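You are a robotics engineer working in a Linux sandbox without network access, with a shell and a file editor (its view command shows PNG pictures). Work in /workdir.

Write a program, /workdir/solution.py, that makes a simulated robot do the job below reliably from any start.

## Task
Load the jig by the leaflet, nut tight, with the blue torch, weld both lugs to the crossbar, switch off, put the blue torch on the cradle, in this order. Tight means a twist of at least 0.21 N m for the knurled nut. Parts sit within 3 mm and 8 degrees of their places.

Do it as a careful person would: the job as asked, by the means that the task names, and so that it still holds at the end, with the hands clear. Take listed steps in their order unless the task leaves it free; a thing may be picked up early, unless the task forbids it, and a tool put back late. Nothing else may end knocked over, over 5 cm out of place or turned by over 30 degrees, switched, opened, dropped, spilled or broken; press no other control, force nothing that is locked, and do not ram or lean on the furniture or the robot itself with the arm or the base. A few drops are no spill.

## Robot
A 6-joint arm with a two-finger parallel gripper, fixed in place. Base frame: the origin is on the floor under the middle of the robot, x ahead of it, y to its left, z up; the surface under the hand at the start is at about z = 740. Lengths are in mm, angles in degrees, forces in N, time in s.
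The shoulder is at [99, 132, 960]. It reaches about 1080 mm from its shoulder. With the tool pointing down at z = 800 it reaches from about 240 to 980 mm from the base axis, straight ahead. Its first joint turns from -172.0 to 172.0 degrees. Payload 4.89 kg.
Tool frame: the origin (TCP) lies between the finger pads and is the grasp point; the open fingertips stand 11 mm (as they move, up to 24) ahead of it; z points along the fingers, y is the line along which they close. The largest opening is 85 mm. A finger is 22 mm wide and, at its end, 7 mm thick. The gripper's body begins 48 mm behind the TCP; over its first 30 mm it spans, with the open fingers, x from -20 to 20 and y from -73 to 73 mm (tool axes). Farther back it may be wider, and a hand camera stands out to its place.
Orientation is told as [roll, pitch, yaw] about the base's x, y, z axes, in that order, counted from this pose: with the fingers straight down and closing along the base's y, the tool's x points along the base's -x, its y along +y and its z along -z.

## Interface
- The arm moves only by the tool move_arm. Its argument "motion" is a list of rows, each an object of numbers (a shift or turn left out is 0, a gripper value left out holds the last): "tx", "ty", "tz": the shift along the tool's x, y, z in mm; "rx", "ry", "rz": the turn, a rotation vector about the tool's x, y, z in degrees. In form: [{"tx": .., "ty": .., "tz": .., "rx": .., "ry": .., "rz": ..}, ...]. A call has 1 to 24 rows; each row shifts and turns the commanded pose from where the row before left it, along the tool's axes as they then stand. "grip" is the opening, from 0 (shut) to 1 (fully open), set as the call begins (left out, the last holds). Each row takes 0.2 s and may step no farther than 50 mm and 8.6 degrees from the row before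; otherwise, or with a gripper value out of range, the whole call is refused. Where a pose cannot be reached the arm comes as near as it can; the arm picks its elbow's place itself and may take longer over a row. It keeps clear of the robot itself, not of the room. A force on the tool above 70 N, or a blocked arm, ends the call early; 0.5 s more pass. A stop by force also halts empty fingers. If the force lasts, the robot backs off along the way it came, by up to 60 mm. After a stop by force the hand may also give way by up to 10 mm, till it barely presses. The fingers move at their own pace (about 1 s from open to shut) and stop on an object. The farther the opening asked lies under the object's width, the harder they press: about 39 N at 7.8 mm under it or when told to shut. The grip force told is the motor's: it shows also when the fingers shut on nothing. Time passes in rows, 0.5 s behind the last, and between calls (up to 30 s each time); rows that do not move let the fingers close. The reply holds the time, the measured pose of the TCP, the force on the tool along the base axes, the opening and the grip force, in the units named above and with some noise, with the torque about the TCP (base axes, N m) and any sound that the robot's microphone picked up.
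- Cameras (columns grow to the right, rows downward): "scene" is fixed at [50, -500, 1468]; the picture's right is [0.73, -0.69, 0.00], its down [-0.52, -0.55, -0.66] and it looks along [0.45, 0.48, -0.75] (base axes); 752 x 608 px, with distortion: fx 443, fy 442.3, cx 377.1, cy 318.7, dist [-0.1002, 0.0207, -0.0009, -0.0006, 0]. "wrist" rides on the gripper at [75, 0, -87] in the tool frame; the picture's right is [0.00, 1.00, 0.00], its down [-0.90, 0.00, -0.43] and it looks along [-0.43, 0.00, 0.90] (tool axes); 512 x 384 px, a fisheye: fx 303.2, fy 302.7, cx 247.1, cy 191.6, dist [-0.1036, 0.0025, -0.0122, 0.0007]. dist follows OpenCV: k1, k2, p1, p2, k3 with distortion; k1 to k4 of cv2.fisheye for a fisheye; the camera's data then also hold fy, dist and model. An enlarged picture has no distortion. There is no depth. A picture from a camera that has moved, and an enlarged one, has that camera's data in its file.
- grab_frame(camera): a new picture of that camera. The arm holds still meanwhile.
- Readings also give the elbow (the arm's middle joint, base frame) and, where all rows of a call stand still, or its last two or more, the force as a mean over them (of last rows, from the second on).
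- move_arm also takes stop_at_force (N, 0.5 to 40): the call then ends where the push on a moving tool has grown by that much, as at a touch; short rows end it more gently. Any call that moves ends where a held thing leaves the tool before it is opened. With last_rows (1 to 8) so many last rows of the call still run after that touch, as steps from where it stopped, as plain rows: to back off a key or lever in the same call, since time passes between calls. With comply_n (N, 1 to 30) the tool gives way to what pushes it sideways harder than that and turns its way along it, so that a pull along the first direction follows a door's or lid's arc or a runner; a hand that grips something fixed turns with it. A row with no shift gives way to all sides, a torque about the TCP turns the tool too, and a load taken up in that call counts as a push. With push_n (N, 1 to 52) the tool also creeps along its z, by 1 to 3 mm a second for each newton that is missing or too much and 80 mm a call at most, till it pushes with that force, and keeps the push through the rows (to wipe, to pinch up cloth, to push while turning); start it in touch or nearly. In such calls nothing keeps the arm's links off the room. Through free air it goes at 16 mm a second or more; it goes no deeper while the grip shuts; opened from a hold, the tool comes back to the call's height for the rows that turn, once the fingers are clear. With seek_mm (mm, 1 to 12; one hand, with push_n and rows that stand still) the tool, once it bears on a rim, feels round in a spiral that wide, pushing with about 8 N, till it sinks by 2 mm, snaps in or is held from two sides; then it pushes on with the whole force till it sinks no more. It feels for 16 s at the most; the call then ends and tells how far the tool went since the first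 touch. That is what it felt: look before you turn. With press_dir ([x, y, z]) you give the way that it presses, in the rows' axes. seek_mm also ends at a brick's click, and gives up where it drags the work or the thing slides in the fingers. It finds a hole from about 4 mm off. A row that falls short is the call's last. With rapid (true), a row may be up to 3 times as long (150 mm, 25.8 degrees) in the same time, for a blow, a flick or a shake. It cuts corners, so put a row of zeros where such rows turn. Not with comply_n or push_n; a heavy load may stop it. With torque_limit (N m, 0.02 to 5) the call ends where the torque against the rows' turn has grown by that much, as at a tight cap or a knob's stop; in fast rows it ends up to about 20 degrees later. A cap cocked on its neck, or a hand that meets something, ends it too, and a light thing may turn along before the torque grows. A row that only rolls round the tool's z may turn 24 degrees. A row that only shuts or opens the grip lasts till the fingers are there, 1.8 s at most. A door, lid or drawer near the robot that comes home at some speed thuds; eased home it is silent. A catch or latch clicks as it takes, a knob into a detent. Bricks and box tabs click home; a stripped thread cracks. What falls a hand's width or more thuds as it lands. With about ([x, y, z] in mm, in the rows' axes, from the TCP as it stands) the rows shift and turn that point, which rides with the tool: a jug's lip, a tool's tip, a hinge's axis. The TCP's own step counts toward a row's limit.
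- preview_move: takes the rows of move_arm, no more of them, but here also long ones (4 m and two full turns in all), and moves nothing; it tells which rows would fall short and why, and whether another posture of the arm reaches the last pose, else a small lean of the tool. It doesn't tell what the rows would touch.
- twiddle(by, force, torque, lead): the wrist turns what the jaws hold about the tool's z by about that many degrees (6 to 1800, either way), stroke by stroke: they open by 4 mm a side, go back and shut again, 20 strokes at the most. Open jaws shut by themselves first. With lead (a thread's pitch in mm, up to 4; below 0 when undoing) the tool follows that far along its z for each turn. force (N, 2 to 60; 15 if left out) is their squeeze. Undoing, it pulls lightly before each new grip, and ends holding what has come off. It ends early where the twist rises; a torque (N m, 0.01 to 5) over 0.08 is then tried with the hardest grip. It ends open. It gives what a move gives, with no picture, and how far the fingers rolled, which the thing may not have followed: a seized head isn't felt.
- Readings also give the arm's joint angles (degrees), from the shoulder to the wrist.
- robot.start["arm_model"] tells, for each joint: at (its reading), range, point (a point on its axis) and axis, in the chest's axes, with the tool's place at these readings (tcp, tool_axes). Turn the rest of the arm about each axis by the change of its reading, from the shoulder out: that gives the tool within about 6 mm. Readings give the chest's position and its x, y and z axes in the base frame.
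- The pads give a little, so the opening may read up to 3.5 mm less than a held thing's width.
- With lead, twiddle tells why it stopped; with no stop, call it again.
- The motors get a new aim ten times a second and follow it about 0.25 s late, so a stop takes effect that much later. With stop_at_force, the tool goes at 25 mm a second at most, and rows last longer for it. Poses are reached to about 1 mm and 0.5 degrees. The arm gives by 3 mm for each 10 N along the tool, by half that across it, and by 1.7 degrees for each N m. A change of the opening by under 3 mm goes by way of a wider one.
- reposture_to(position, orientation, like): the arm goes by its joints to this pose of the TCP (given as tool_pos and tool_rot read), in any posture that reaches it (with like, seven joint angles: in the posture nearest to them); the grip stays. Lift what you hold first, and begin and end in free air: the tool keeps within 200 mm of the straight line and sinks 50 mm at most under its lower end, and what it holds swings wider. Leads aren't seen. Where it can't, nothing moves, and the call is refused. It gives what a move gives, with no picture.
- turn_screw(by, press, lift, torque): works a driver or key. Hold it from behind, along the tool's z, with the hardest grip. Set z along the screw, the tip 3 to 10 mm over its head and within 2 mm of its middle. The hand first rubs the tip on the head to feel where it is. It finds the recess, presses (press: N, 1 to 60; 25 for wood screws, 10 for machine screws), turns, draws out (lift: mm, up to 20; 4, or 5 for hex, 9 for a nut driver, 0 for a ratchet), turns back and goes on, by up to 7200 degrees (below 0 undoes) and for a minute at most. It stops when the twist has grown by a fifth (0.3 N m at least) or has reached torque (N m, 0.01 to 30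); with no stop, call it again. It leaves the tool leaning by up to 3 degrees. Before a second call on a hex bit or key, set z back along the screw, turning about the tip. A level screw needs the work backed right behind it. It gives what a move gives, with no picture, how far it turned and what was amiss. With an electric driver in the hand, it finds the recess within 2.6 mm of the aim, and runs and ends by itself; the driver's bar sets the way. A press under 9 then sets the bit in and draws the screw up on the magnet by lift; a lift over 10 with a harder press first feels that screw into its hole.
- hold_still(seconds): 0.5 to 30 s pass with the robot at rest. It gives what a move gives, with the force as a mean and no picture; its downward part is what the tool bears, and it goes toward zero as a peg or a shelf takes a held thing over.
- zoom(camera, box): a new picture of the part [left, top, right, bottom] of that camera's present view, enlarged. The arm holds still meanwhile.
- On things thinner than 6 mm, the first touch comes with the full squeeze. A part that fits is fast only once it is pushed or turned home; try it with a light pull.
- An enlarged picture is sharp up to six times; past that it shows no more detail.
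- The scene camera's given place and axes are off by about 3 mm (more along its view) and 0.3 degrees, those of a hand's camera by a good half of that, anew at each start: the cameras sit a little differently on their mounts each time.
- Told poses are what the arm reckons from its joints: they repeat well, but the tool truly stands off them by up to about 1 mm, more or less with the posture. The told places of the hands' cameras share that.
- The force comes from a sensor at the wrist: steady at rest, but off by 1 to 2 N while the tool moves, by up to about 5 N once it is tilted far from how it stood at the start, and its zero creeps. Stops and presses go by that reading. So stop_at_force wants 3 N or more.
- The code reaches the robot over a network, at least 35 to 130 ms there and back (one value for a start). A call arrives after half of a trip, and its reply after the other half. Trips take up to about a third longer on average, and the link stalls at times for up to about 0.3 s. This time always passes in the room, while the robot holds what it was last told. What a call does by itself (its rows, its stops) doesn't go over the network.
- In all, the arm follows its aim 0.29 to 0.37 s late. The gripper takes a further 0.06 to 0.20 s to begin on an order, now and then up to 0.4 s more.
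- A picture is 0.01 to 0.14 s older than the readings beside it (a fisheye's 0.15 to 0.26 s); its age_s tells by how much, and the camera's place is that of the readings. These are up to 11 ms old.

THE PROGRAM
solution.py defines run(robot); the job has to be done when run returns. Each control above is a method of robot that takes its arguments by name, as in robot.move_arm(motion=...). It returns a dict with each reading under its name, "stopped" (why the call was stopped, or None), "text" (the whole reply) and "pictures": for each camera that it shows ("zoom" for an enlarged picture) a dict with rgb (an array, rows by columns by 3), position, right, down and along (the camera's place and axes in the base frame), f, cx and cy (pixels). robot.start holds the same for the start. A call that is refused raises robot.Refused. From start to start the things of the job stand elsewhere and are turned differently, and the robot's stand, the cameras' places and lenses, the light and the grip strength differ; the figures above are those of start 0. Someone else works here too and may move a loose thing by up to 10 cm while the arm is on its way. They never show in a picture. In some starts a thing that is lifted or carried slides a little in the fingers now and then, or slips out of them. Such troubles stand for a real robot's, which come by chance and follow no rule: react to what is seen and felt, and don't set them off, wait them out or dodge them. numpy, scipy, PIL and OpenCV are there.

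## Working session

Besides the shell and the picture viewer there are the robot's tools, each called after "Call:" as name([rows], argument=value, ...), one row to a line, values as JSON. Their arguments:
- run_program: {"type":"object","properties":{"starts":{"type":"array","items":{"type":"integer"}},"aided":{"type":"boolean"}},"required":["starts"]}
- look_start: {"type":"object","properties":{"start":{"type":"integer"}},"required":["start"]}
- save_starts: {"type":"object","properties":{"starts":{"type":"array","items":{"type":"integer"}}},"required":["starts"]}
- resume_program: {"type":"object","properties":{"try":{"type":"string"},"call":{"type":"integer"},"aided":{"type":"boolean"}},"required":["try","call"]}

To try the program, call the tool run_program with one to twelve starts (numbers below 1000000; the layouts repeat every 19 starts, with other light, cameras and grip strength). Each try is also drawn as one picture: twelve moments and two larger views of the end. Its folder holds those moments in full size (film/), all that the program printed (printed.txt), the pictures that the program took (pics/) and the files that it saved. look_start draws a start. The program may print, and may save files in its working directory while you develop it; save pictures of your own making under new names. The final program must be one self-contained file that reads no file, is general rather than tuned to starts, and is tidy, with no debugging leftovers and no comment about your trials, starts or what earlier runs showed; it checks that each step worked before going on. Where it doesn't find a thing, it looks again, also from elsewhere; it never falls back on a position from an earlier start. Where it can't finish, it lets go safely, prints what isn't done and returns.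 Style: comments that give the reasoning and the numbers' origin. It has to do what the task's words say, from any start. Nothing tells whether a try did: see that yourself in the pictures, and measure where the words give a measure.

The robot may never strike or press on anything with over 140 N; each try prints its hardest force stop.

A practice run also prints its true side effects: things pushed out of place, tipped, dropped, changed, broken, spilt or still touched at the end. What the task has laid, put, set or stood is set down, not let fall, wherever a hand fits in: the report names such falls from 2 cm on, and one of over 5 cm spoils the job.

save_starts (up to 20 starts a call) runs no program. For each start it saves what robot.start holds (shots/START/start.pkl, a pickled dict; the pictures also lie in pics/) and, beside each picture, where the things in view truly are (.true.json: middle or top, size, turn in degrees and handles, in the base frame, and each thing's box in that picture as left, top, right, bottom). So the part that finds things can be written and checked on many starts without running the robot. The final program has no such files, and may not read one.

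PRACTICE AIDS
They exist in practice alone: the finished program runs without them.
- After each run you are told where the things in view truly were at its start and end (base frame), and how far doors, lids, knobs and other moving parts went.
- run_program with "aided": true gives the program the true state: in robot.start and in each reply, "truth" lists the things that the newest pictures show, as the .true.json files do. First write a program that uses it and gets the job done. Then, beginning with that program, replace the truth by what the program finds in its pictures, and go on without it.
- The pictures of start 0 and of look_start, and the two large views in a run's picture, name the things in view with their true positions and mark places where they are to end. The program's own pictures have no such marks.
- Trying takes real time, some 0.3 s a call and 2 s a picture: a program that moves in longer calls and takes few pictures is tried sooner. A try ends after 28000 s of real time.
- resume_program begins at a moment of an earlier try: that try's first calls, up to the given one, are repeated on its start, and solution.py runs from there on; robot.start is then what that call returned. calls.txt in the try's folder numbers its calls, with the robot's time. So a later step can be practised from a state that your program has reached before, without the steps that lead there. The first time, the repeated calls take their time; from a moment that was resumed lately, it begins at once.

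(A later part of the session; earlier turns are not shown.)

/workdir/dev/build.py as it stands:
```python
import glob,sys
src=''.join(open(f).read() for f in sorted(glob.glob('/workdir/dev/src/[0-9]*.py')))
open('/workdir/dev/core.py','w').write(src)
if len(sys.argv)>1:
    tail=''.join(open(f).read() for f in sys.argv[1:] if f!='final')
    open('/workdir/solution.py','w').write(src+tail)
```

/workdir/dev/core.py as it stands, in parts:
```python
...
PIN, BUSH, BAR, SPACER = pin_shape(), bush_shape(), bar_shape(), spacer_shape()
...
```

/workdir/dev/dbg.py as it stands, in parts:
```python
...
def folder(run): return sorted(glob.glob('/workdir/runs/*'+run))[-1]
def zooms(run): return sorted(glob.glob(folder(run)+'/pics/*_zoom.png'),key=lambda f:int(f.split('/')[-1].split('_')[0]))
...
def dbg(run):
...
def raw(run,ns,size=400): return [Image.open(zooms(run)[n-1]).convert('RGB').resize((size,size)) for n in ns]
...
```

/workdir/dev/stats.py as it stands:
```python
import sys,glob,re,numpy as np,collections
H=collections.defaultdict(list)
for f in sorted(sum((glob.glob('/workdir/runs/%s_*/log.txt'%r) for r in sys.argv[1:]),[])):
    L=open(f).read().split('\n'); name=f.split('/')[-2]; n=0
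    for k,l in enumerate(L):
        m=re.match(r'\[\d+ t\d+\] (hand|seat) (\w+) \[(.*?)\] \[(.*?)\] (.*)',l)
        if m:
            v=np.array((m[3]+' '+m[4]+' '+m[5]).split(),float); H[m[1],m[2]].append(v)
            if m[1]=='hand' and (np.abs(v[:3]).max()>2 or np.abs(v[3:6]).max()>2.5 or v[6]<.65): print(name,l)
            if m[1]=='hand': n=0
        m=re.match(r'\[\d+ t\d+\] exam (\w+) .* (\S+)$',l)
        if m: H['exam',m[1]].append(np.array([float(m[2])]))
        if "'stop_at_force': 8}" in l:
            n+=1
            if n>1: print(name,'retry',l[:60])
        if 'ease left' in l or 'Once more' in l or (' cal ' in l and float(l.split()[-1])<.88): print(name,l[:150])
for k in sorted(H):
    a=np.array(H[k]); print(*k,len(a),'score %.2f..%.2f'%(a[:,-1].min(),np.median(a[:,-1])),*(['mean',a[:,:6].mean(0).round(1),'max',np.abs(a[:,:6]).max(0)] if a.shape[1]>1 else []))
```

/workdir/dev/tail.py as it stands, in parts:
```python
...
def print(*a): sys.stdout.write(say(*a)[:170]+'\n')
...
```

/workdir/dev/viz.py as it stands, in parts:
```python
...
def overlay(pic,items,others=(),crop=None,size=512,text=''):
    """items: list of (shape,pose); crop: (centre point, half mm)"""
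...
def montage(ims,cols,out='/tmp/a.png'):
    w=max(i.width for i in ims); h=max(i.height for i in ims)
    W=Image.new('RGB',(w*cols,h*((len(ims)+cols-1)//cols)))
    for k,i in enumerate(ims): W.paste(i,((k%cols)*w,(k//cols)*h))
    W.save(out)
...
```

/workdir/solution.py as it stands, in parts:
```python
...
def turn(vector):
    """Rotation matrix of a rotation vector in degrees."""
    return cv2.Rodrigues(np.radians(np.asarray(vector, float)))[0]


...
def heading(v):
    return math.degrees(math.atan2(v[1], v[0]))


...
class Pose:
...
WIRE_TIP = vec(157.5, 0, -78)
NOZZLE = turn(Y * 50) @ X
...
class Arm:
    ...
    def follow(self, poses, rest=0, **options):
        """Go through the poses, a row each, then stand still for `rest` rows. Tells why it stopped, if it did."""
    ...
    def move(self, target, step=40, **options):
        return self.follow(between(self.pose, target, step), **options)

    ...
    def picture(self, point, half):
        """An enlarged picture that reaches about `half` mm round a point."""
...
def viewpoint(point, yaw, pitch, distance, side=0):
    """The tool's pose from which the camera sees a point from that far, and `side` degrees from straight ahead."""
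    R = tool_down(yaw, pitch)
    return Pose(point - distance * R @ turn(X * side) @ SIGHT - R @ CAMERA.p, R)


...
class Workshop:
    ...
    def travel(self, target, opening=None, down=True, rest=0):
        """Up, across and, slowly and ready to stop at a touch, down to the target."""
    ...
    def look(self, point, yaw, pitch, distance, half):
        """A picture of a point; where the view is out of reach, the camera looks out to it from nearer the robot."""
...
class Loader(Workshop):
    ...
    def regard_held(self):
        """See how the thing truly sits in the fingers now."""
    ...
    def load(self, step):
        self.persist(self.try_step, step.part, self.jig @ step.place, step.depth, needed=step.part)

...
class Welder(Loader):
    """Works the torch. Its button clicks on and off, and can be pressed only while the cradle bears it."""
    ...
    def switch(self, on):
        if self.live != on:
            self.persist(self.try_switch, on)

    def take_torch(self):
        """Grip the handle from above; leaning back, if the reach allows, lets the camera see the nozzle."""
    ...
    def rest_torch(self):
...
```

View /workdir/runs/011_start38/film.png

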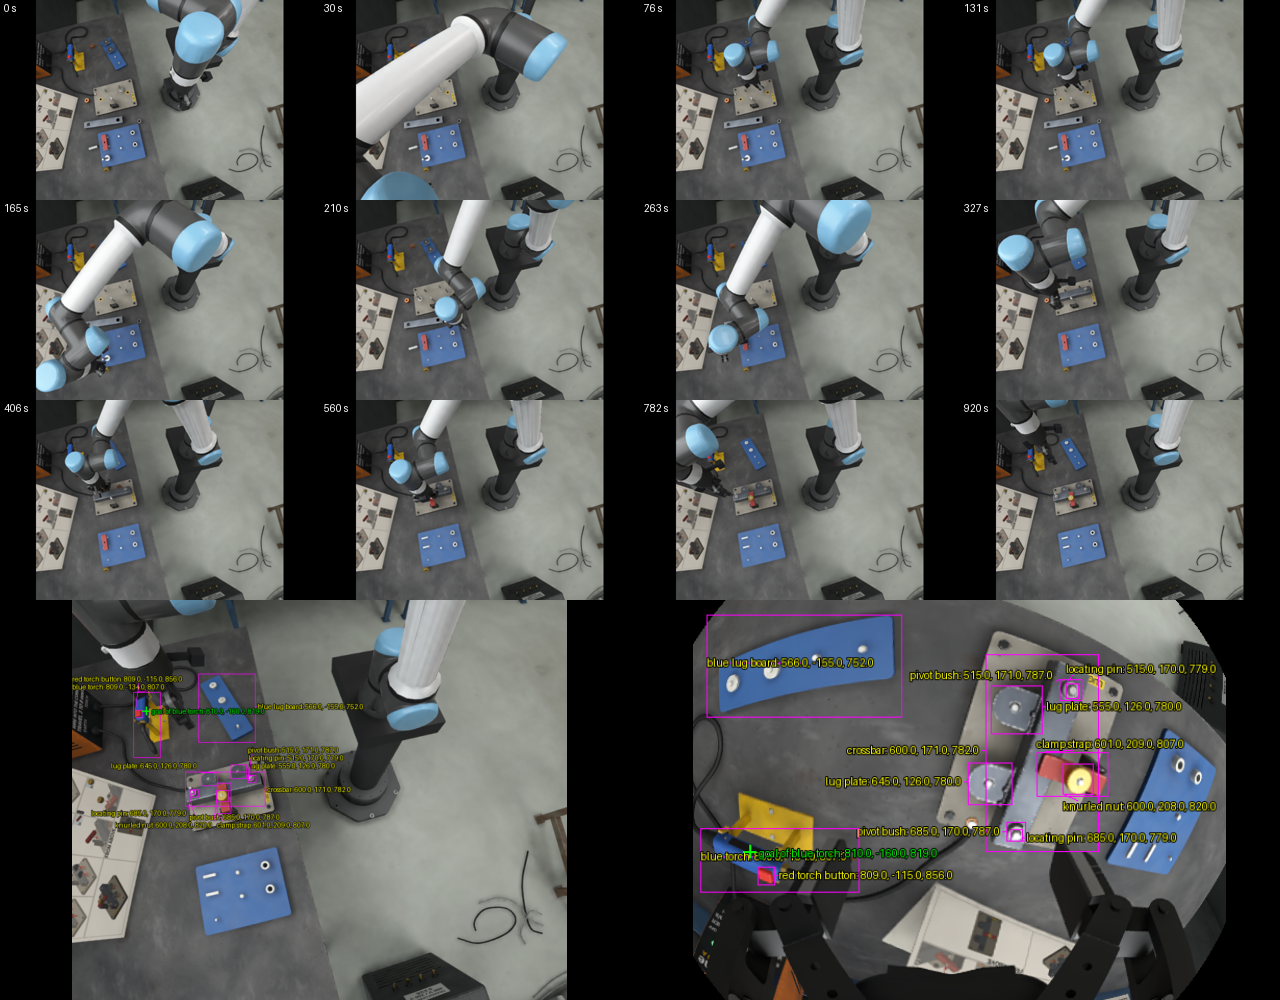

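```bash
cd /workdir && tail -14 runs/011_start38/log.txt | cut -c1-200; for s in 40 41 43 52 53 54 55 56; do echo $s; grep -E "hand torch|'stop_at_force': 8}" runs/011_start$s/log.txt | tail -6 | cut -c1-130; done
```

```text
  #416 t899 move 6 {'stop_at_force': 18} J[210.7 -319.1 119.3] rot[0.0 20.2 -90.5] F[1.0 -0.7 -3.0] T[0.18, 0.09, 0.04] op30.0 g26  
  #417 t902 move 6 {'stop_at_force': 15.0} J[210.1 -319.5 171.6] rot[0.0 20.2 -90.5] F[1.0 -1.4 -2.9] T[0.26, 0.1, 0.01] op30.0 g25  
  #418 t903 move 3  J[211.3 -319.6 171.5] rot[0.5 20.2 -89.9] F[0.7 -0.6 -2.8] T[0.16, 0.07, 0.01] op30.0 g25  
  #419 zoom z110
[419 t903] hand torch [0.2 -0.1 0.5] [-0.0 -0.0 0.1] 0.75
  #420 t907 move 12 {'stop_at_force': 6} J[211.5 -319.5 113.1] rot[-0.2 20.0 -90.5] F[1.0 -0.8 -1.7] T[0.1, 0.08, 0.04] op30.0 g25  
  #421 t908 move 1  J[210.5 -319.6 112.7] rot[-0.1 20.6 -90.5] F[1.2 -0.8 -2.0] T[0.12, 0.1, 0.07] op30.0 g25  
  #422 t912 move 18 {'stop_at_force': 8} J[211.6 -320.0  90.1] rot[-0.1 19.8 -90.0] F[4.2 -0.4 3.1] T[-0.07, 0.07, 0.02] op30.0 g25  
  #423 t914 move 1 {'grip': 0.64} J[211.6 -320.0  90.2] rot[-0.1 19.8 -90.0] F[1.1 -0.8 1.3] T[0.08, 0.11, 0.07] op54.4 g0  
  #424 t916 move 8 {'stop_at_force': 15.0} J[210.5 -319.6 128.4] rot[-0.1 19.8 -90.0] F[0.8 -1.5 0.6] T[0.18, 0.08, 0.03] op54.4 g0  
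[424 t916] == withdraw 
  #425 t920 move 16 {'grip': 1.0} J[-0.1 -100.5 260.7] rot[0.2 -0.2 15.7] F[-0.2 -0.6 -0.2] T[0.08, -0.04, 0.0] op85.1 g0  
[425 t920] The job is done.
[425 t920] cpu 69
40
[322 t745] hand torch [-0.6 0.3 -0.5] [0.1 0.0 0.1] 0.78
[331 t766] hand torch [-0.2 0.1 -0.1] [-0.0 -0.1 -0.1] 0.78
[339 t785] hand torch [-0.3 0.0 -0.0] [-0.0 -0.1 0.1] 0.72
  #342 t793 move 18 {'stop_at_force': 8} J[209.2 -319.4  86.7] rot[ 0.4 -19.2 -134.6] F[0.3 -0.8 -2.9] T[0.09, 0.0, -0.01] op30.0 
[364 t830] hand torch [-0.5 0.4 -1.0] [0.1 0.2 0.1] 0.78
  #367 t839 move 18 {'stop_at_force': 8} J[209.2 -320.4  87.1] rot[ 0.3 -14.5 -134.2] F[-0.6 0.3 -1.7] T[0.26, -0.12, -0.03] op30.
41
[327 t830] hand torch [-0.2 -0.0 0.0] [0.1 0.4 -0.1] 0.77
[336 t852] hand torch [-0.1 -0.0 0.2] [0.1 0.1 0.0] 0.77
[344 t873] hand torch [-0.0 -0.0 0.2] [-0.0 0.0 0.1] 0.83
  #347 t883 move 18 {'stop_at_force': 8} J[210.6 -320.5  90.3] rot[ 0.8  19.6 -134.8] F[-0.3 1.5 -1.4] T[-0.17, -0.05, -0.01] op30
[369 t923] hand torch [-0.2 -0.1 -0.2] [0.1 0.2 -0.2] 0.79
  #372 t932 move 18 {'stop_at_force': 8} J[210.9 -320.3  88.6] rot[ 0.6  19.9 -135.1] F[0.6 1.7 -2.2] T[-0.24, 0.06, -0.01] op30.0
43
[348 t822] hand torch [-0.2 0.0 0.1] [-0.1 0.4 0.4] 0.78
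[357 t842] hand torch [-0.2 -0.0 0.0] [0.0 0.3 0.0] 0.80
[365 t860] hand torch [-0.1 -0.1 -0.0] [0.0 0.2 -0.0] 0.80
  #368 t869 move 18 {'stop_at_force': 8} J[211.7 -320.5  88.5] rot[0.3 10.1 -89.8] F[-0.7 0.8 -2.2] T[-0.02, 0.04, 0.03] op30.1 g3
[390 t904] hand torch [-0.0 0.0 0.3] [0.0 0.1 0.1] 0.80
  #393 t913 move 18 {'stop_at_force': 8} J[211.9 -319.2  89.6] rot[0.4 14.7 -89.9] F[0.0 0.5 -2.0] T[0.0, 0.07, -0.01] op30.1 g33 
52
[350 t857] hand torch [0.8 0.2 0.3] [0.1 0.1 0.0] 0.79
[359 t877] hand torch [0.2 0.1 0.1] [0.1 0.1 0.0] 0.76
[367 t896] hand torch [-0.1 0.0 0.0] [0.1 -0.1 -0.0] 0.80
  #370 t904 move 18 {'stop_at_force': 8} J[209.3 -321.8  89.1] rot[ 1.2  19.6 -134.6] F[0.3 -1.2 -0.4] T[0.2, -0.07, 0.06] op30.1 
[392 t941] hand torch [0.5 0.1 0.3] [0.1 0.2 -0.0] 0.79
  #395 t950 move 18 {'stop_at_force': 8} J[211.0 -321.0  89.8] rot[ 1.1  19.4 -134.5] F[0.2 -1.0 2.2] T[0.31, -0.15, 0.04] op30.1 
53
[327 t736] hand torch [0.4 0.2 -0.1] [0.2 0.3 -0.1] 0.78
[336 t756] hand torch [-0.1 0.1 0.2] [0.1 0.1 -0.1] 0.80
[344 t774] hand torch [-0.1 0.0 0.1] [0.1 0.1 0.1] 0.79
  #347 t782 move 18 {'stop_at_force': 8} J[209.8 -321.4  88.7] rot[1.5 19.6 -89.8] F[0.5 -0.1 -1.2] T[0.02, 0.05, 0.02] op30.1 g24
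[369 t818] hand torch [-0.8 0.1 0.7] [0.2 0.4 -0.2] 0.73
  #372 t827 move 19 {'stop_at_force': 8} J[209.9 -319.3  90.9] rot[0.9 19.3 -90.0] F[0.0 -0.2 -1.7] T[-0.05, 0.0, 0.01] op30.1 g24
54
[324 t726] hand torch [0.6 0.1 0.3] [0.1 0.2 0.1] 0.79
[333 t746] hand torch [0.0 0.1 0.2] [0.1 0.2 0.1] 0.76
[341 t764] hand torch [-0.1 -0.0 0.1] [0.1 0.1 0.0] 0.76
  #344 t773 move 18 {'stop_at_force': 8} J[210.1 -320.2  89.0] rot[ 1.0  19.7 -134.7] F[0.6 -0.6 -2.7] T[0.1, 0.02, 0.02] op30.0 g
[366 t807] hand torch [-0.0 0.0 -0.3] [-0.0 0.3 0.0] 0.81
  #369 t816 move 18 {'stop_at_force': 8} J[210.3 -320.0  89.3] rot[ 0.3  19.8 -134.9] F[0.3 0.4 -2.8] T[-0.02, 0.0, -0.05] op30.0 
55
[387 t936] hand torch [-0.2 0.1 0.5] [0.0 0.4 0.1] 0.79
[396 t959] hand torch [-0.1 0.0 0.3] [0.0 0.2 0.1] 0.78
[404 t979] hand torch [0.1 -0.0 0.1] [0.0 0.1 0.2] 0.79
  #407 t989 move 18 {'stop_at_force': 8} J[210.8 -319.6  88.8] rot[ 0.5  -0.3 -134.9] F[-0.7 0.2 1.8] T[-0.2, 0.03, 0.0] op30.1 g3
[429 t1030] hand torch [-0.4 -0.0 0.3] [0.0 0.2 0.2] 0.76
  #432 t1040 move 18 {'stop_at_force': 8} J[211.6 -318.9  89.3] rot[ 0.9  -0.5 -135.1] F[-1.4 0.8 2.0] T[-0.28, 0.17, -0.03] op30.
56
[325 t750] hand torch [0.0 0.2 0.3] [0.2 0.3 -0.1] 0.73
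[334 t770] hand torch [-0.4 -0.0 0.0] [0.2 0.4 -0.1] 0.78
[342 t789] hand torch [-0.2 -0.0 0.0] [0.1 0.2 -0.1] 0.82
  #345 t797 move 17 {'stop_at_force': 8} J[209.4 -321.9  89.7] rot[ 0.4  19.9 -134.9] F[0.5 -0.8 -2.4] T[0.07, 0.13, 0.05] op29.9 
[367 t834] hand torch [0.6 0.1 0.2] [0.1 -0.0 -0.0] 0.79
  #370 t843 move 18 {'stop_at_force': 8} J[209.7 -321.3  87.7] rot[ 0.2  20.1 -134.8] F[0.1 0.2 -1.6] T[-0.01, 0.07, 0.02] op29.9 
```

```bash
cd /workdir && cat > /tmp/v1.py <<'E'
import sys; sys.path.insert(0,'/workdir/dev')
from dbg import *
import re
ims=[]
for s in (38,40,41,43,52,53):
    run='011_start%d'%s
    L=open(folder(run)+'/log.txt').read().split('\n')
    z=[int(L[k-1].split('z')[-1]) for k,l in enumerate(L) if ' glow ' in l]
    ims+=raw(run,z,380)
montage(ims,4)
E
OMP_NUM_THREADS=1 python3 /tmp/v1.py
```

```text
(no output)
```

View /tmp/a.png

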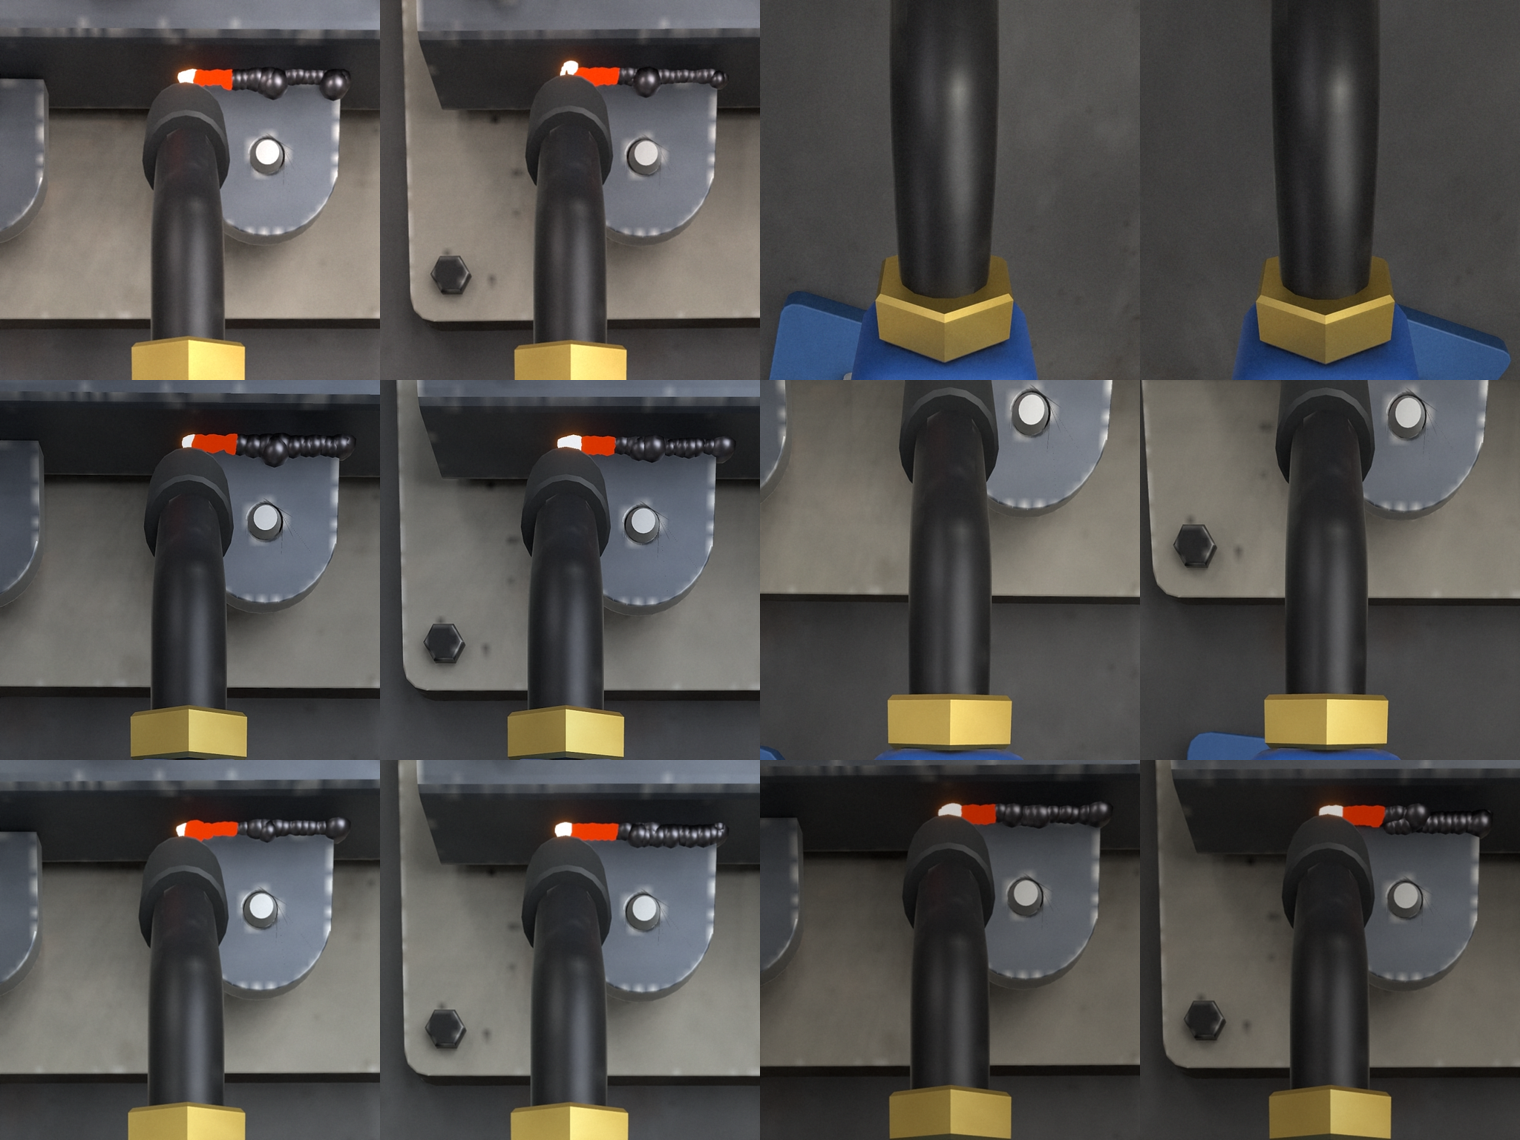

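```bash
cd /workdir && head -5 runs/011_start38/calls.txt | cut -c1-200; sed -n 352,380p runs/011_start38/calls.txt | cut -c1-120; wc -l runs/011_start38/calls.txt; ls runs/011_start38/pics | tail -5; ls dev; grep -n "def main" -r dev/*.py | head
```

```text
1 4.5 s move_arm
2 4.6 s zoom
3 8.5 s move_arm
4 8.6 s zoom
5 12.5 s move_arm
352 779.9 s move_arm
353 781.8 s move_arm
354 781.8 s zoom
355 783.8 s move_arm
356 783.8 s zoom
357 786.9 s move_arm
358 787.0 s zoom
359 789.1 s move_arm
360 789.2 s zoom
361 791.1 s move_arm
362 792.6 s move_arm
363 796.6 s move_arm
364 798.1 s move_arm
365 800.2 s move_arm
366 800.4 s zoom
367 802.5 s move_arm
368 802.6 s zoom
369 806.4 s move_arm
370 807.2 s move_arm
371 809.5 s move_arm
372 811.0 s move_arm
373 812.9 s move_arm
374 815.6 s move_arm
375 817.9 s move_arm
376 820.5 s move_arm
377 820.6 s zoom
378 821.9 s move_arm
379 827.4 s move_arm
380 828.7 s move_arm
425 runs/011_start38/calls.txt
455_zoom.png
457_zoom.json
457_zoom.png
465_zoom.json
465_zoom.png
build.py
cal.pkl
cal.py
core.py
data.py
dbg.py
jigs.pkl
lay.py
lib0.py
lib1.py
m3.py
meas.py
meas2.py
mont.py
src
stats.py
tail.py
viz.py
dev/tail.py:65:def main(robot): _run(robot)
```

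```bash
cd /workdir && cat > dev/resume.py <<'E'
"""python3 dev/resume.py RUN CALL test.py : builds solution.py that resumes with the state saved at that call; test.py defines test(job)"""
import sys,pickle,glob,base64,subprocess,zlib
run,call,test=sys.argv[1],int(sys.argv[2]),sys.argv[3]
f=sorted(glob.glob('/workdir/runs/*'+run))[-1]
S=pickle.load(open(f+'/dbg.pkl','rb'))['states']
print('states at',sorted(S))
st=S[call]
code='''
import base64,zlib
ST=pickle.loads(zlib.decompress(base64.b64decode(%r)))
SH={s.name:s for s in list(globals().values()) if isinstance(s,Shape)}
def things(L): return [(SH[n],Pose(p,R)) for n,p,R in L]
def main(robot):
    robot.start=dict(robot.start,pictures={'wrist':dict(ST['lens'],rgb=np.zeros((384,512,3),np.uint8))})
    j=Welder(robot)
    j.jig,j.arm.mount,j.fixed,j.loose,j.surveys,j.live=Pose(*ST['jig']),Pose(*ST['mount']),things(ST['fixed']),things(ST['loose']),ST['surveys'],ST['live']
    j.home=ST['home'] and Pose(*ST['home']); j.held=ST['held'] and (SH[ST['held'][0]],Pose(*ST['held'][1:]))
    test(j)
'''%base64.b64encode(zlib.compress(pickle.dumps(st))).decode()
open('/tmp/_res.py','w').write(code)
subprocess.run(['python3','/workdir/dev/build.py','/workdir/dev/tail.py','/tmp/_res.py',test])
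E
cat > /tmp/r1.py <<'E'
def test(j):
    j.switch(True); j.take_torch()
    level=j.jig.R@turn(Z*90)
    def tool(u,back=0,nod=0):
        R=level@turn(Y*nod)
        return Pose(j.jig((u,-20.6,28.8))-R@(WIRE_TIP+back*NOZZLE),R)@j.held[1]
    def inspect(m):
        t=viewpoint(j.jig((m,-20,28)),heading(j.jig.R[:,0])-90,25,300,-14)
        j.travel(t,rest=2); j.arm.picture(j.jig((m,-20,28)),34)
    m=45
    inspect(m)
    j.travel(tool(m+25,25),rest=2); j.regard_held()
    j.arm.move(tool(m+25,10),10,rest=1)
    j.arm.follow([tool(m+24,3)]+[tool(m+22.5-1.02*k) for k in range(23)])
    j.arm.follow([tool(m-1.02*k) for k in range(1,23)]+[tool(m-23.5,8),tool(m-23.5,25)])
    inspect(m)
    m=-45
    inspect(m)
    j.travel(tool(m+25,25),rest=2); j.regard_held()
    j.arm.move(tool(m+25,10),10,rest=1)
    j.arm.follow([tool(m+23,0,-1.65)]+[tool(m+23-2.09*k,0,-1.65*(-1)**k) for k in range(1,23)]+[tool(m-23,20)],stop_at_force=15)
    inspect(m)
    j.rest_torch()
    for m in (45,-45):
        j.look(j.jig((m,-20,28)),heading(j.jig.R[:,0])-90,45,170,34)
E
python3 dev/resume.py 011_start38 356 /tmp/r1.py
```

```text
states at [28, 82, 105, 129, 153, 177, 201, 225, 272, 296, 321, 344, 356, 391, 399, 407, 424]
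```

Call:
resume_program(try="011_start38", call=356, aided=true)

```text
start 38: the program ran to its end; ended at 892 s after 53 calls; force stops 0; side effects: none; picture: runs/012_start38/film.png
truly, at the start (base frame, mm): crossbar middle [681.0, 319.0, 760.0], turned -96.0 degrees; locating pin middle [692.0, 512.0, 789.0], turned 51.0 degrees; pivot bush middle [769.0, 440.0, 750.0], turned -87.0 degrees; copper spacer middle [703.0, -261.0, 750.0], turned 4.0 degrees; lug plate middle [573.0, -177.0, 763.0], turned -73.0 degrees; locating pin middle [549.0, 151.0, 793.0], turned -27.0 degrees; pivot bush middle [481.0, 366.0, 765.0], turned -177.0 degrees; copper spacer middle [771.0, 154.0, 750.0], turned 118.0 degrees; lug plate middle [596.0, -254.0, 763.0], turned -73.0 degrees; clamp strap middle [694.0, 428.0, 764.0], turned -90.0 degrees; knurled nut middle [714.0, 568.0, 754.0], turned -81.0 degrees; blue torch middle [810.0, -134.0, 807.0], turned -90.0 degrees; cradle top [810.0, -160.0, 819.0], turned -90.0 degrees; blue pin board middle [614.0, 464.0, 754.0], turned -90.0 degrees
truly, at the end (base frame, mm): crossbar middle [600.0, 171.0, 782.0], turned -90.0 degrees; locating pin middle [685.0, 170.0, 779.0], turned 18.0 degrees; pivot bush middle [685.0, 170.0, 787.0], turned -12.0 degrees; copper spacer middle [645.0, 127.0, 766.0], turned 34.0 degrees; lug plate middle [555.0, 126.0, 780.0], turned -91.0 degrees; locating pin middle [515.0, 170.0, 779.0], turned -57.0 degrees; pivot bush middle [515.0, 171.0, 787.0], turned 153.0 degrees; lug plate middle [645.0, 126.0, 780.0], turned -90.0 degrees; clamp strap middle [601.0, 209.0, 807.0], turned 90.0 degrees; knurled nut middle [600.0, 208.0, 820.0], turned 170.0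 degrees; blue torch middle [809.0, -134.0, 807.0], turned -90.0 degrees; cradle top [810.0, -160.0, 819.0], turned -90.0 degrees; blue lug board middle [566.0, -155.0, 752.0], turned -73.0 degrees; red torch button middle [809.0, -114.0, 856.0], slid to -0.0 (shut 0.0, open 4.0); blue pin board middle [614.0, 464.0, 754.0], turned -90.0 degrees; blue torch lead middle [811.0, -302.0, 764.0]
truly, parts that move: red torch button slides from 0 (shut) to 4 (open) mm: -0 at the start, -0 to 4 on the way, -0 at the end
```

```bash
cd /workdir && cut -c1-170 runs/012_start38/log.txt | sed -n 20,60p; cat > /tmp/v1.py <<'E'
import sys; sys.path.insert(0,'/workdir/dev')
from dbg import *
run=sys.argv[1]; n=len(zooms(run)); print(n)
montage(raw(run,[int(a) for a in sys.argv[3:]],int(sys.argv[2])),3)
E
OMP_NUM_THREADS=1 python3 /tmp/v1.py 012_start38 480 5 7 12 8 10 13
```

```text
  #17 t814 move 7 {'stop_at_force': 18} J[210.7 -319.9 119.8] rot[0.6 20.0 -90.6] F[0.7 -1.6 -3.0] T[0.25, 0.04, 0.04] op30.0 g25  
  #18 t816 move 6 {'stop_at_force': 15.0} J[211.1 -319.3 172.0] rot[0.7 20.0 -90.6] F[0.9 -1.4 -3.4] T[0.26, 0.06, 0.03] op30.0 g25  
  #19 t819 move 10  J[-27.0 -120.6 201.5] rot[-0.3 25.1 -90.6] F[1.8 -1.7 -2.6] T[0.23, 0.15, 0.13] op30.0 g24  
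  #20 zoom z5
  #21 t821 move 5  J[70.6 -183.9 171.9] rot[0.1 20.1 -90.2] F[1.2 -1.1 -2.3] T[0.17, 0.11, 0.06] op30.0 g24  
  #22 t824 move 6 {'stop_at_force': 6} J[69.6 -184.4 136.2] rot[0.2 20.0 -90.1] F[1.9 -1.1 -1.8] T[0.15, 0.15, 0.13] op30.0 g25  
  #23 zoom z6
[23 t824] hand torch [-0.2 -0.0 0.3] [0.2 0.4 -0.2] 0.75
  #24 t825 move 3  J[69.9 -174.6 124.6] rot[0.1 19.4 -90.6] F[1.7 -1.1 -1.5] T[0.1, 0.1, 0.13] op30.0 g25  
  #25 t830 move 24  J[46.2 -167.9 116.4] rot[-0.1 19.8 -90.8] F[1.6 -1.0 -1.6] T[0.05, 0.1, 0.15] op30.0 g24  
  #26 t836 move 24  J[22.1 -184.9 135.8] rot[-0.2 20.0 -90.9] F[1.6 -1.0 -1.9] T[0.11, 0.12, 0.09] op30.0 g25  
  #27 t838 move 4 {'stop_at_force': 15.0} J[22.3 -184.3 171.2] rot[-0.2 19.6 -90.9] F[1.0 -1.2 -2.9] T[0.21, 0.07, 0.06] op30.0 g25  
  #28 t840 move 6  J[-26.3 -120.0 200.4] rot[0.0 25.1 -90.2] F[1.4 -1.8 -2.3] T[0.22, 0.08, 0.1] op30.0 g25  
  #29 zoom z7
  #30 t842 move 5  J[-117.2 -119.3 200.3] rot[0.1 25.2 -90.6] F[2.1 -1.7 -2.3] T[0.2, 0.15, 0.16] op30.0 g25  
  #31 zoom z8
  #32 t844 move 6  J[-19.2 -184.6 172.6] rot[0.2 19.3 -90.6] F[0.8 -1.2 -2.6] T[0.21, 0.05, 0.04] op30.0 g25  
  #33 t846 move 6 {'stop_at_force': 6} J[-19.8 -184.9 136.6] rot[-0.1 19.9 -90.5] F[0.9 -1.3 -1.6] T[0.14, 0.03, 0.06] op30.0 g25  
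  #34 zoom z9
[34 t846] hand torch [-1.8 0.0 4.5] [-0.2 1.6 0.3] 0.71
  #35 t848 move 3  J[-19.9 -173.9 128.4] rot[0.0 18.1 -90.3] F[1.3 -1.2 -1.8] T[0.12, 0.07, 0.08] op30.0 g25  
  #36 t860 move 24 {'stop_at_force': 15} J[-68.7 -179.9 136.9] rot[-0.4 18.1 -90.8] F[1.2 -1.0 -2.3] T[0.15, 0.07, 0.06] op30.0 g25  
  #37 t862 move 4 {'stop_at_force': 15.0} J[-69.0 -179.7 177.4] rot[-0.5 17.8 -90.7] F[0.9 -1.1 -3.2] T[0.23, 0.05, 0.04] op30.0 g24  
  #38 t863 move 4  J[-115.7 -119.7 199.8] rot[0.3 25.0 -90.4] F[1.4 -1.6 -2.1] T[0.17, 0.05, 0.12] op30.0 g24  
  #39 zoom z10
  #40 t866 move 12  J[211.6 -318.6 174.8] rot[-0.3 18.9 -90.3] F[0.7 -1.2 -2.5] T[0.24, 0.08, 0.01] op30.0 g25  
  #41 zoom z11
[41 t866] hand torch [-0.1 -0.1 0.3] [-0.0 0.0 0.1] 0.79
  #42 t870 move 12 {'stop_at_force': 6} J[211.4 -319.1 116.8] rot[0.0 18.6 -89.7] F[1.1 -0.9 -2.1] T[0.16, 0.1, 0.04] op30.0 g25  
  #43 t871 move 1  J[211.4 -318.9 116.6] rot[0.0 18.7 -90.2] F[1.0 -1.3 -2.5] T[0.22, 0.09, 0.05] op30.0 g25  
  #44 t875 move 18 {'stop_at_force': 8} J[211.9 -319.8  94.1] rot[-0.1 18.6 -90.2] F[0.9 -1.3 -1.4] T[0.13, 0.1, 0.06] op30.0 g25 stopped in row 18: the force on the tool
  #45 t876 move 1 {'grip': 0.64} J[211.9 -319.7  94.1] rot[-0.1 18.6 -90.2] F[0.7 -1.3 1.1] T[0.15, 0.06, 0.03] op54.4 g0  
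  #46 t879 move 8 {'stop_at_force': 15.0} J[211.9 -319.6 133.4] rot[0.0 18.6 -90.2] F[0.8 -1.3 1.0] T[0.16, 0.07, 0.03] op54.4 g0  
  #47 t881 move 9 {'grip': 1.0} J[44.0 -106.9 106.7] rot[-0.2 44.8 -90.5] F[2.1 -1.9 2.1] T[0.07, 0.14, 0.21] op85.1 g0  
  #48 t884 move 8 {'stop_at_force': 6} J[43.9 -105.9  53.6] rot[-0.1 45.3 -90.4] F[2.0 -1.6 2.5] T[-0.02, 0.14, 0.21] op85.1 g0  
  #49 zoom z12
  #50 t887 move 6 {'stop_at_force': 15.0} J[44.2 -106.0 104.4] rot[-0.1 45.3 -90.4] F[2.4 -1.3 1.4] T[0.06, 0.18, 0.24] op85.1 g0  
  #51 t889 move 5 {'grip': 1.0} J[-44.3 -106.0 105.6] rot[-0.3 44.8 -90.5] F[2.5 -2.3 1.8] T[0.14, 0.2, 0.27] op85.1 g0  
  #52 t892 move 8 {'stop_at_force': 6} J[-44.8 -106.7  54.8] rot[-0.3 44.8 -90.5] F[1.8 -1.8 2.2] T[0.03, 0.14, 0.2] op85.1 g0  
  #53 zoom z13
[53 t892] cpu 3
14
```

View /tmp/a.png

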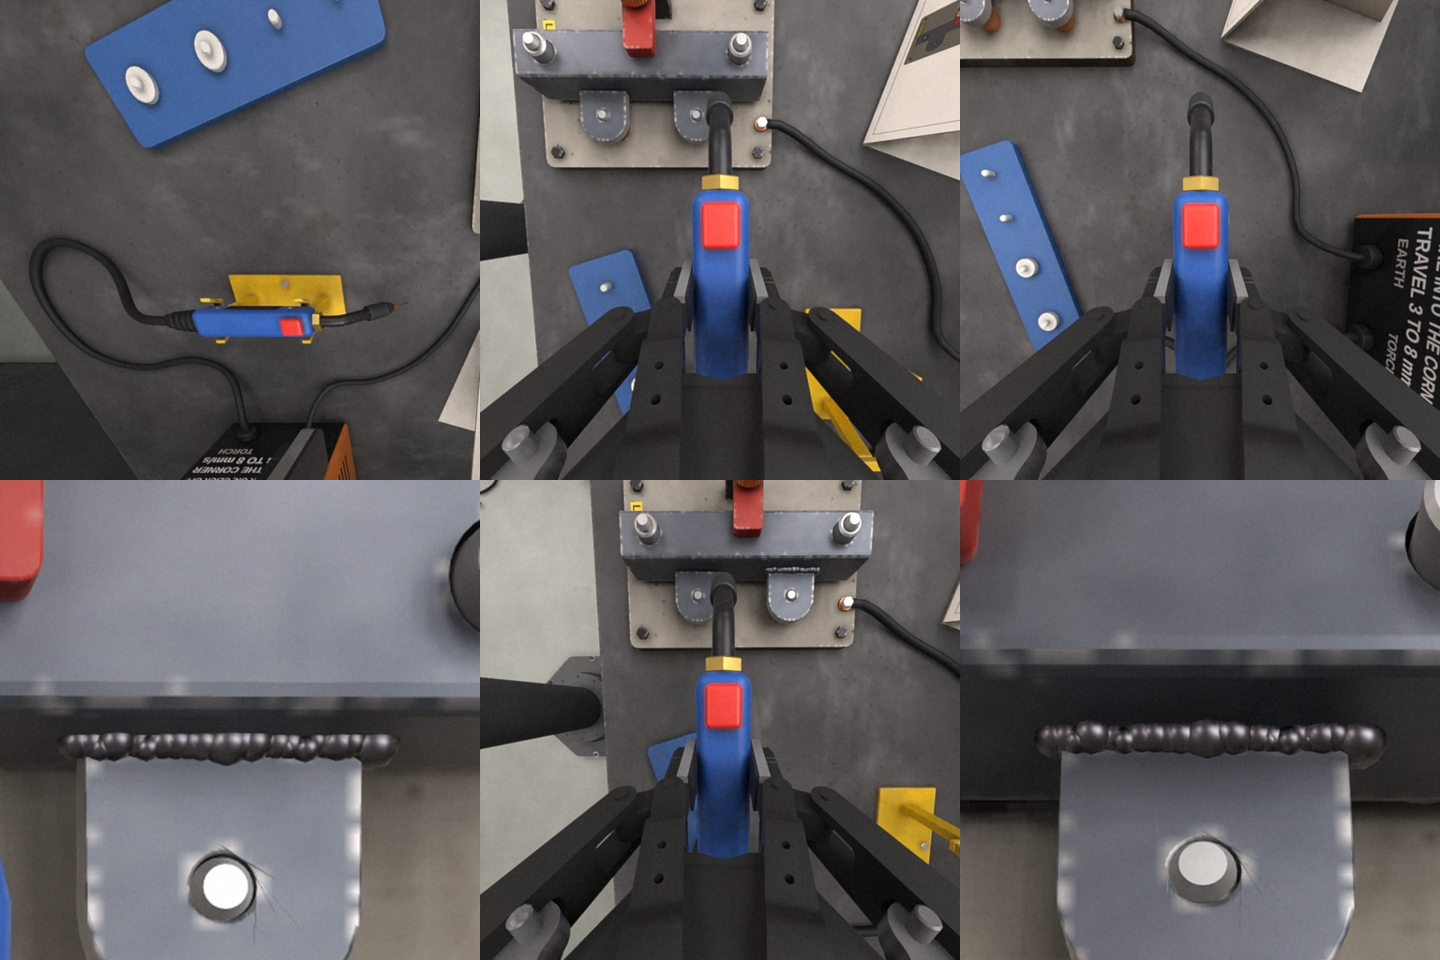

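```bash
cd /workdir && OMP_NUM_THREADS=1 python3 /tmp/v1.py 012_start38 480 9 11 14
```

```text
14
```

View /tmp/a.png

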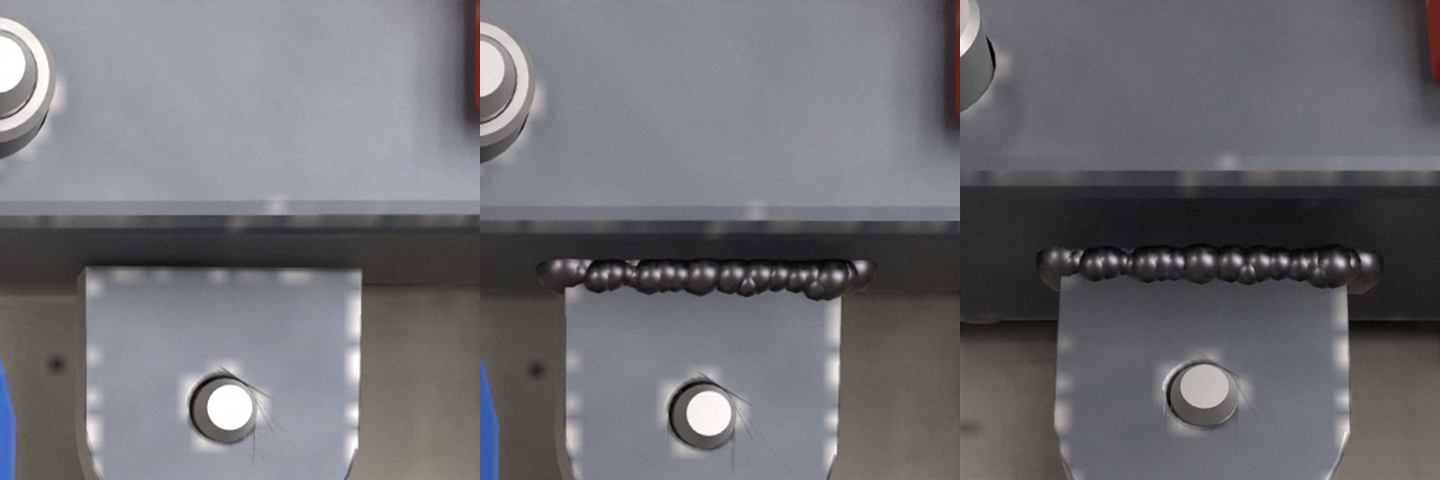

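```bash
cd /workdir && for f in runs/01[01]_*/log.txt; do grep -H -B5 "slipped" $f | cut -c6-200 | sed 's/log.txt-//; s/T\[[^]]*\]//'; done; python3 dev/stats.py 010 011 | grep " hand " | cut -c1-120
```

```text
010_start20/  #108 t197 move 9 {'stop_at_force': 6} J[146.9 228.5 30.5] rot[0.0  0.3 -30.1] F[-0.4 0.0 0.7]  op34.9 g0  
010_start20/  #109 t198 move 1 {'grip': 0.0} J[146.8 228.5 30.5] rot[0.0  0.3 -30.1] F[-0.4 -0.6 0.5]  op18.5 g24  
010_start20/  #110 t201 move 9 {'stop_at_force': 15.0} J[146.0 229.2 63.0] rot[0.0  0.3 -30.1] F[-0.9 0.7 -1.5]  op18.5 g24  
010_start20/  #111 t205 move 8 {'stop_at_force': 15.0} J[146.4 228.9 136.3] rot[0.0  0.3 -30.1] F[-0.7 0.0 -1.4]  op18.5 g24  
010_start20/  #112 t208 move 8  J[85.9 -0.2 135.9] rot[-0.1 -0.2 0.1] F[-0.7 0.2 -0.3]  op0.0 g20 stopped in row 8: the held thing left the tool; the commanded pose i
010_start20/log.txt:[112 t208] Once more: the bush slipped out of the fingers
010_start25/  #203 t398 move 1  J[-14.7 -263.5  45.2] rot[ 0.8  11.6 -134.4] F[-0.9 -0.1 -1.4]  op60.0 g0  
010_start25/  #204 t400 move 6 {'stop_at_force': 6} J[-14.3 -262.4  22.2] rot[ 0.8  11.6 -134.4] F[-0.7 -0.1 -0.9]  op60.0 g0  
010_start25/  #205 t403 move 1 {'grip': 0.0} J[-14.3 -262.5  22.3] rot[ 0.8  11.6 -134.4] F[-0.8 -0.4 -1.3]  op44.1 g42  
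010_start25/  #206 t405 move 6 {'stop_at_force': 15.0} J[-14.4 -262.3  45.3] rot[ 0.8  11.7 -134.4] F[-0.5 0.3 -2.1]  op44.1 g42  
010_start25/  #207 t409 move 7 {'stop_at_force': 15.0} J[-14.6 -262.4 113.9] rot[ 0.8  11.6 -134.4] F[-0.9 -0.1 -1.8]  op0.0 g35 stopped in row 7: the held thing left
010_start25/log.txt:[207 t409] Once more: the lug slipped out of the fingers
011_start38/  #35 t72 move 1  J[-51.2 -19.5 102.9] rot[-0.1 -0.1 30.2] F[-0.2 -0.1 0.0]  op28.5 g0  
011_start38/  #36 t74 move 10 {'stop_at_force': 6} J[-51.2 -18.8 66.9] rot[-0.1 -0.1 30.2] F[-0.2 -0.2 -0.2]  op28.5 g0  
011_start38/  #37 t76 move 1 {'grip': 0.0} J[-51.2 -18.8 67.0] rot[-0.1 -0.1 30.2] F[-0.2 0.0 0.0]  op11.5 g25  
011_start38/  #38 t78 move 9 {'stop_at_force': 15.0} J[-50.6 -20.3 102.5] rot[0.2 0.0 29.8] F[-0.3 0.0 -1.2]  op11.5 g25  
011_start38/  #39 t81 move 6 {'stop_at_force': 15.0} J[-50.9 -20.3 137.6] rot[0.2 0.1 29.8] F[-0.2 -0.2 0.0]  op0.0 g20 stopped in row 5: the held thing left the tool; 
011_start38/log.txt:[39 t81] Once more: the pin slipped out of the fingers
011_start55/  #251 t512 move 1  J[79.6 275.4 43.0] rot[ 0.0  -0.1 -135.5] F[-0.5 0.1 -0.1]  op40.3 g0  
011_start55/  #252 t514 move 5 {'stop_at_force': 6} J[80.5 275.8 24.7] rot[ 0.2  -0.6 -135.5] F[-0.4 0.1 -0.1]  op40.3 g0  
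011_start55/  #253 t516 move 1 {'grip': 0.0} J[80.5 275.7 24.8] rot[ 0.2  -0.6 -135.5] F[-0.3 0.0 0.5]  op24.0 g34  
011_start55/  #254 t517 move 5 {'stop_at_force': 15.0} J[79.5 275.1 42.9] rot[ 0.2  -0.6 -135.5] F[-0.7 0.0 -2.1]  op24.0 g35  
011_start55/  #255 t520 move 8 {'stop_at_force': 15.0} J[78.6 275.0 82.0] rot[ 0.2  -0.6 -135.5] F[-0.4 0.0 0.0]  op0.0 g26 stopped in row 6: the held thing left the too
011_start55/log.txt:[255 t520] Once more: the strap slipped out of the fingers
010_start20 [170 t324] hand crossbar [0.4 -0.0 3.6] [-0.0 0.3 -0.1] 0.75
010_start25 [137 t274] hand crossbar [0.0 -0.1 2.3] [-0.0 0.3 -0.0] 0.69
011_start38 [167 t311] hand crossbar [-0.0 -0.1 3.3] [-0.0 -0.0 0.1] 0.72
011_start38 [394 t859] hand torch [-1.8 0.0 4.9] [-0.3 3.9 0.4] 0.74
011_start40 [136 t264] hand crossbar [0.4 0.3 2.6] [0.0 0.4 -0.2] 0.67
011_start41 [137 t294] hand crossbar [2.9 0.1 6.0] [-0.0 3.8 -0.2] 0.69
011_start55 [137 t280] hand crossbar [0.4 -0.1 3.3] [0.0 0.1 0.2] 0.74
```

```bash
cd /workdir && cat > /tmp/v2.py <<'E'
import sys; sys.path.insert(0,'/workdir/dev')
from dbg import *
ims=[]
for run in ('011_start41','011_start38','011_start55'):
    D=dbg(run)
    for e in D['pics']:
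        if e['shape']=='crossbar' and e['tag'] in('hand',):
            p=e['load']()[0]
            ims.append(overlay(p,[],size=500,text=run)); 
            ims.append(overlay(p,[(BAR,Pose(*e['guess']))],size=500,text='guess'))
            ims.append(overlay(p,[(BAR,Pose(*e['pose']))],size=500,text='fit'))
montage(ims[:6],3)
E
OMP_NUM_THREADS=1 python3 /tmp/v2.py
```

```text
(no output)
```

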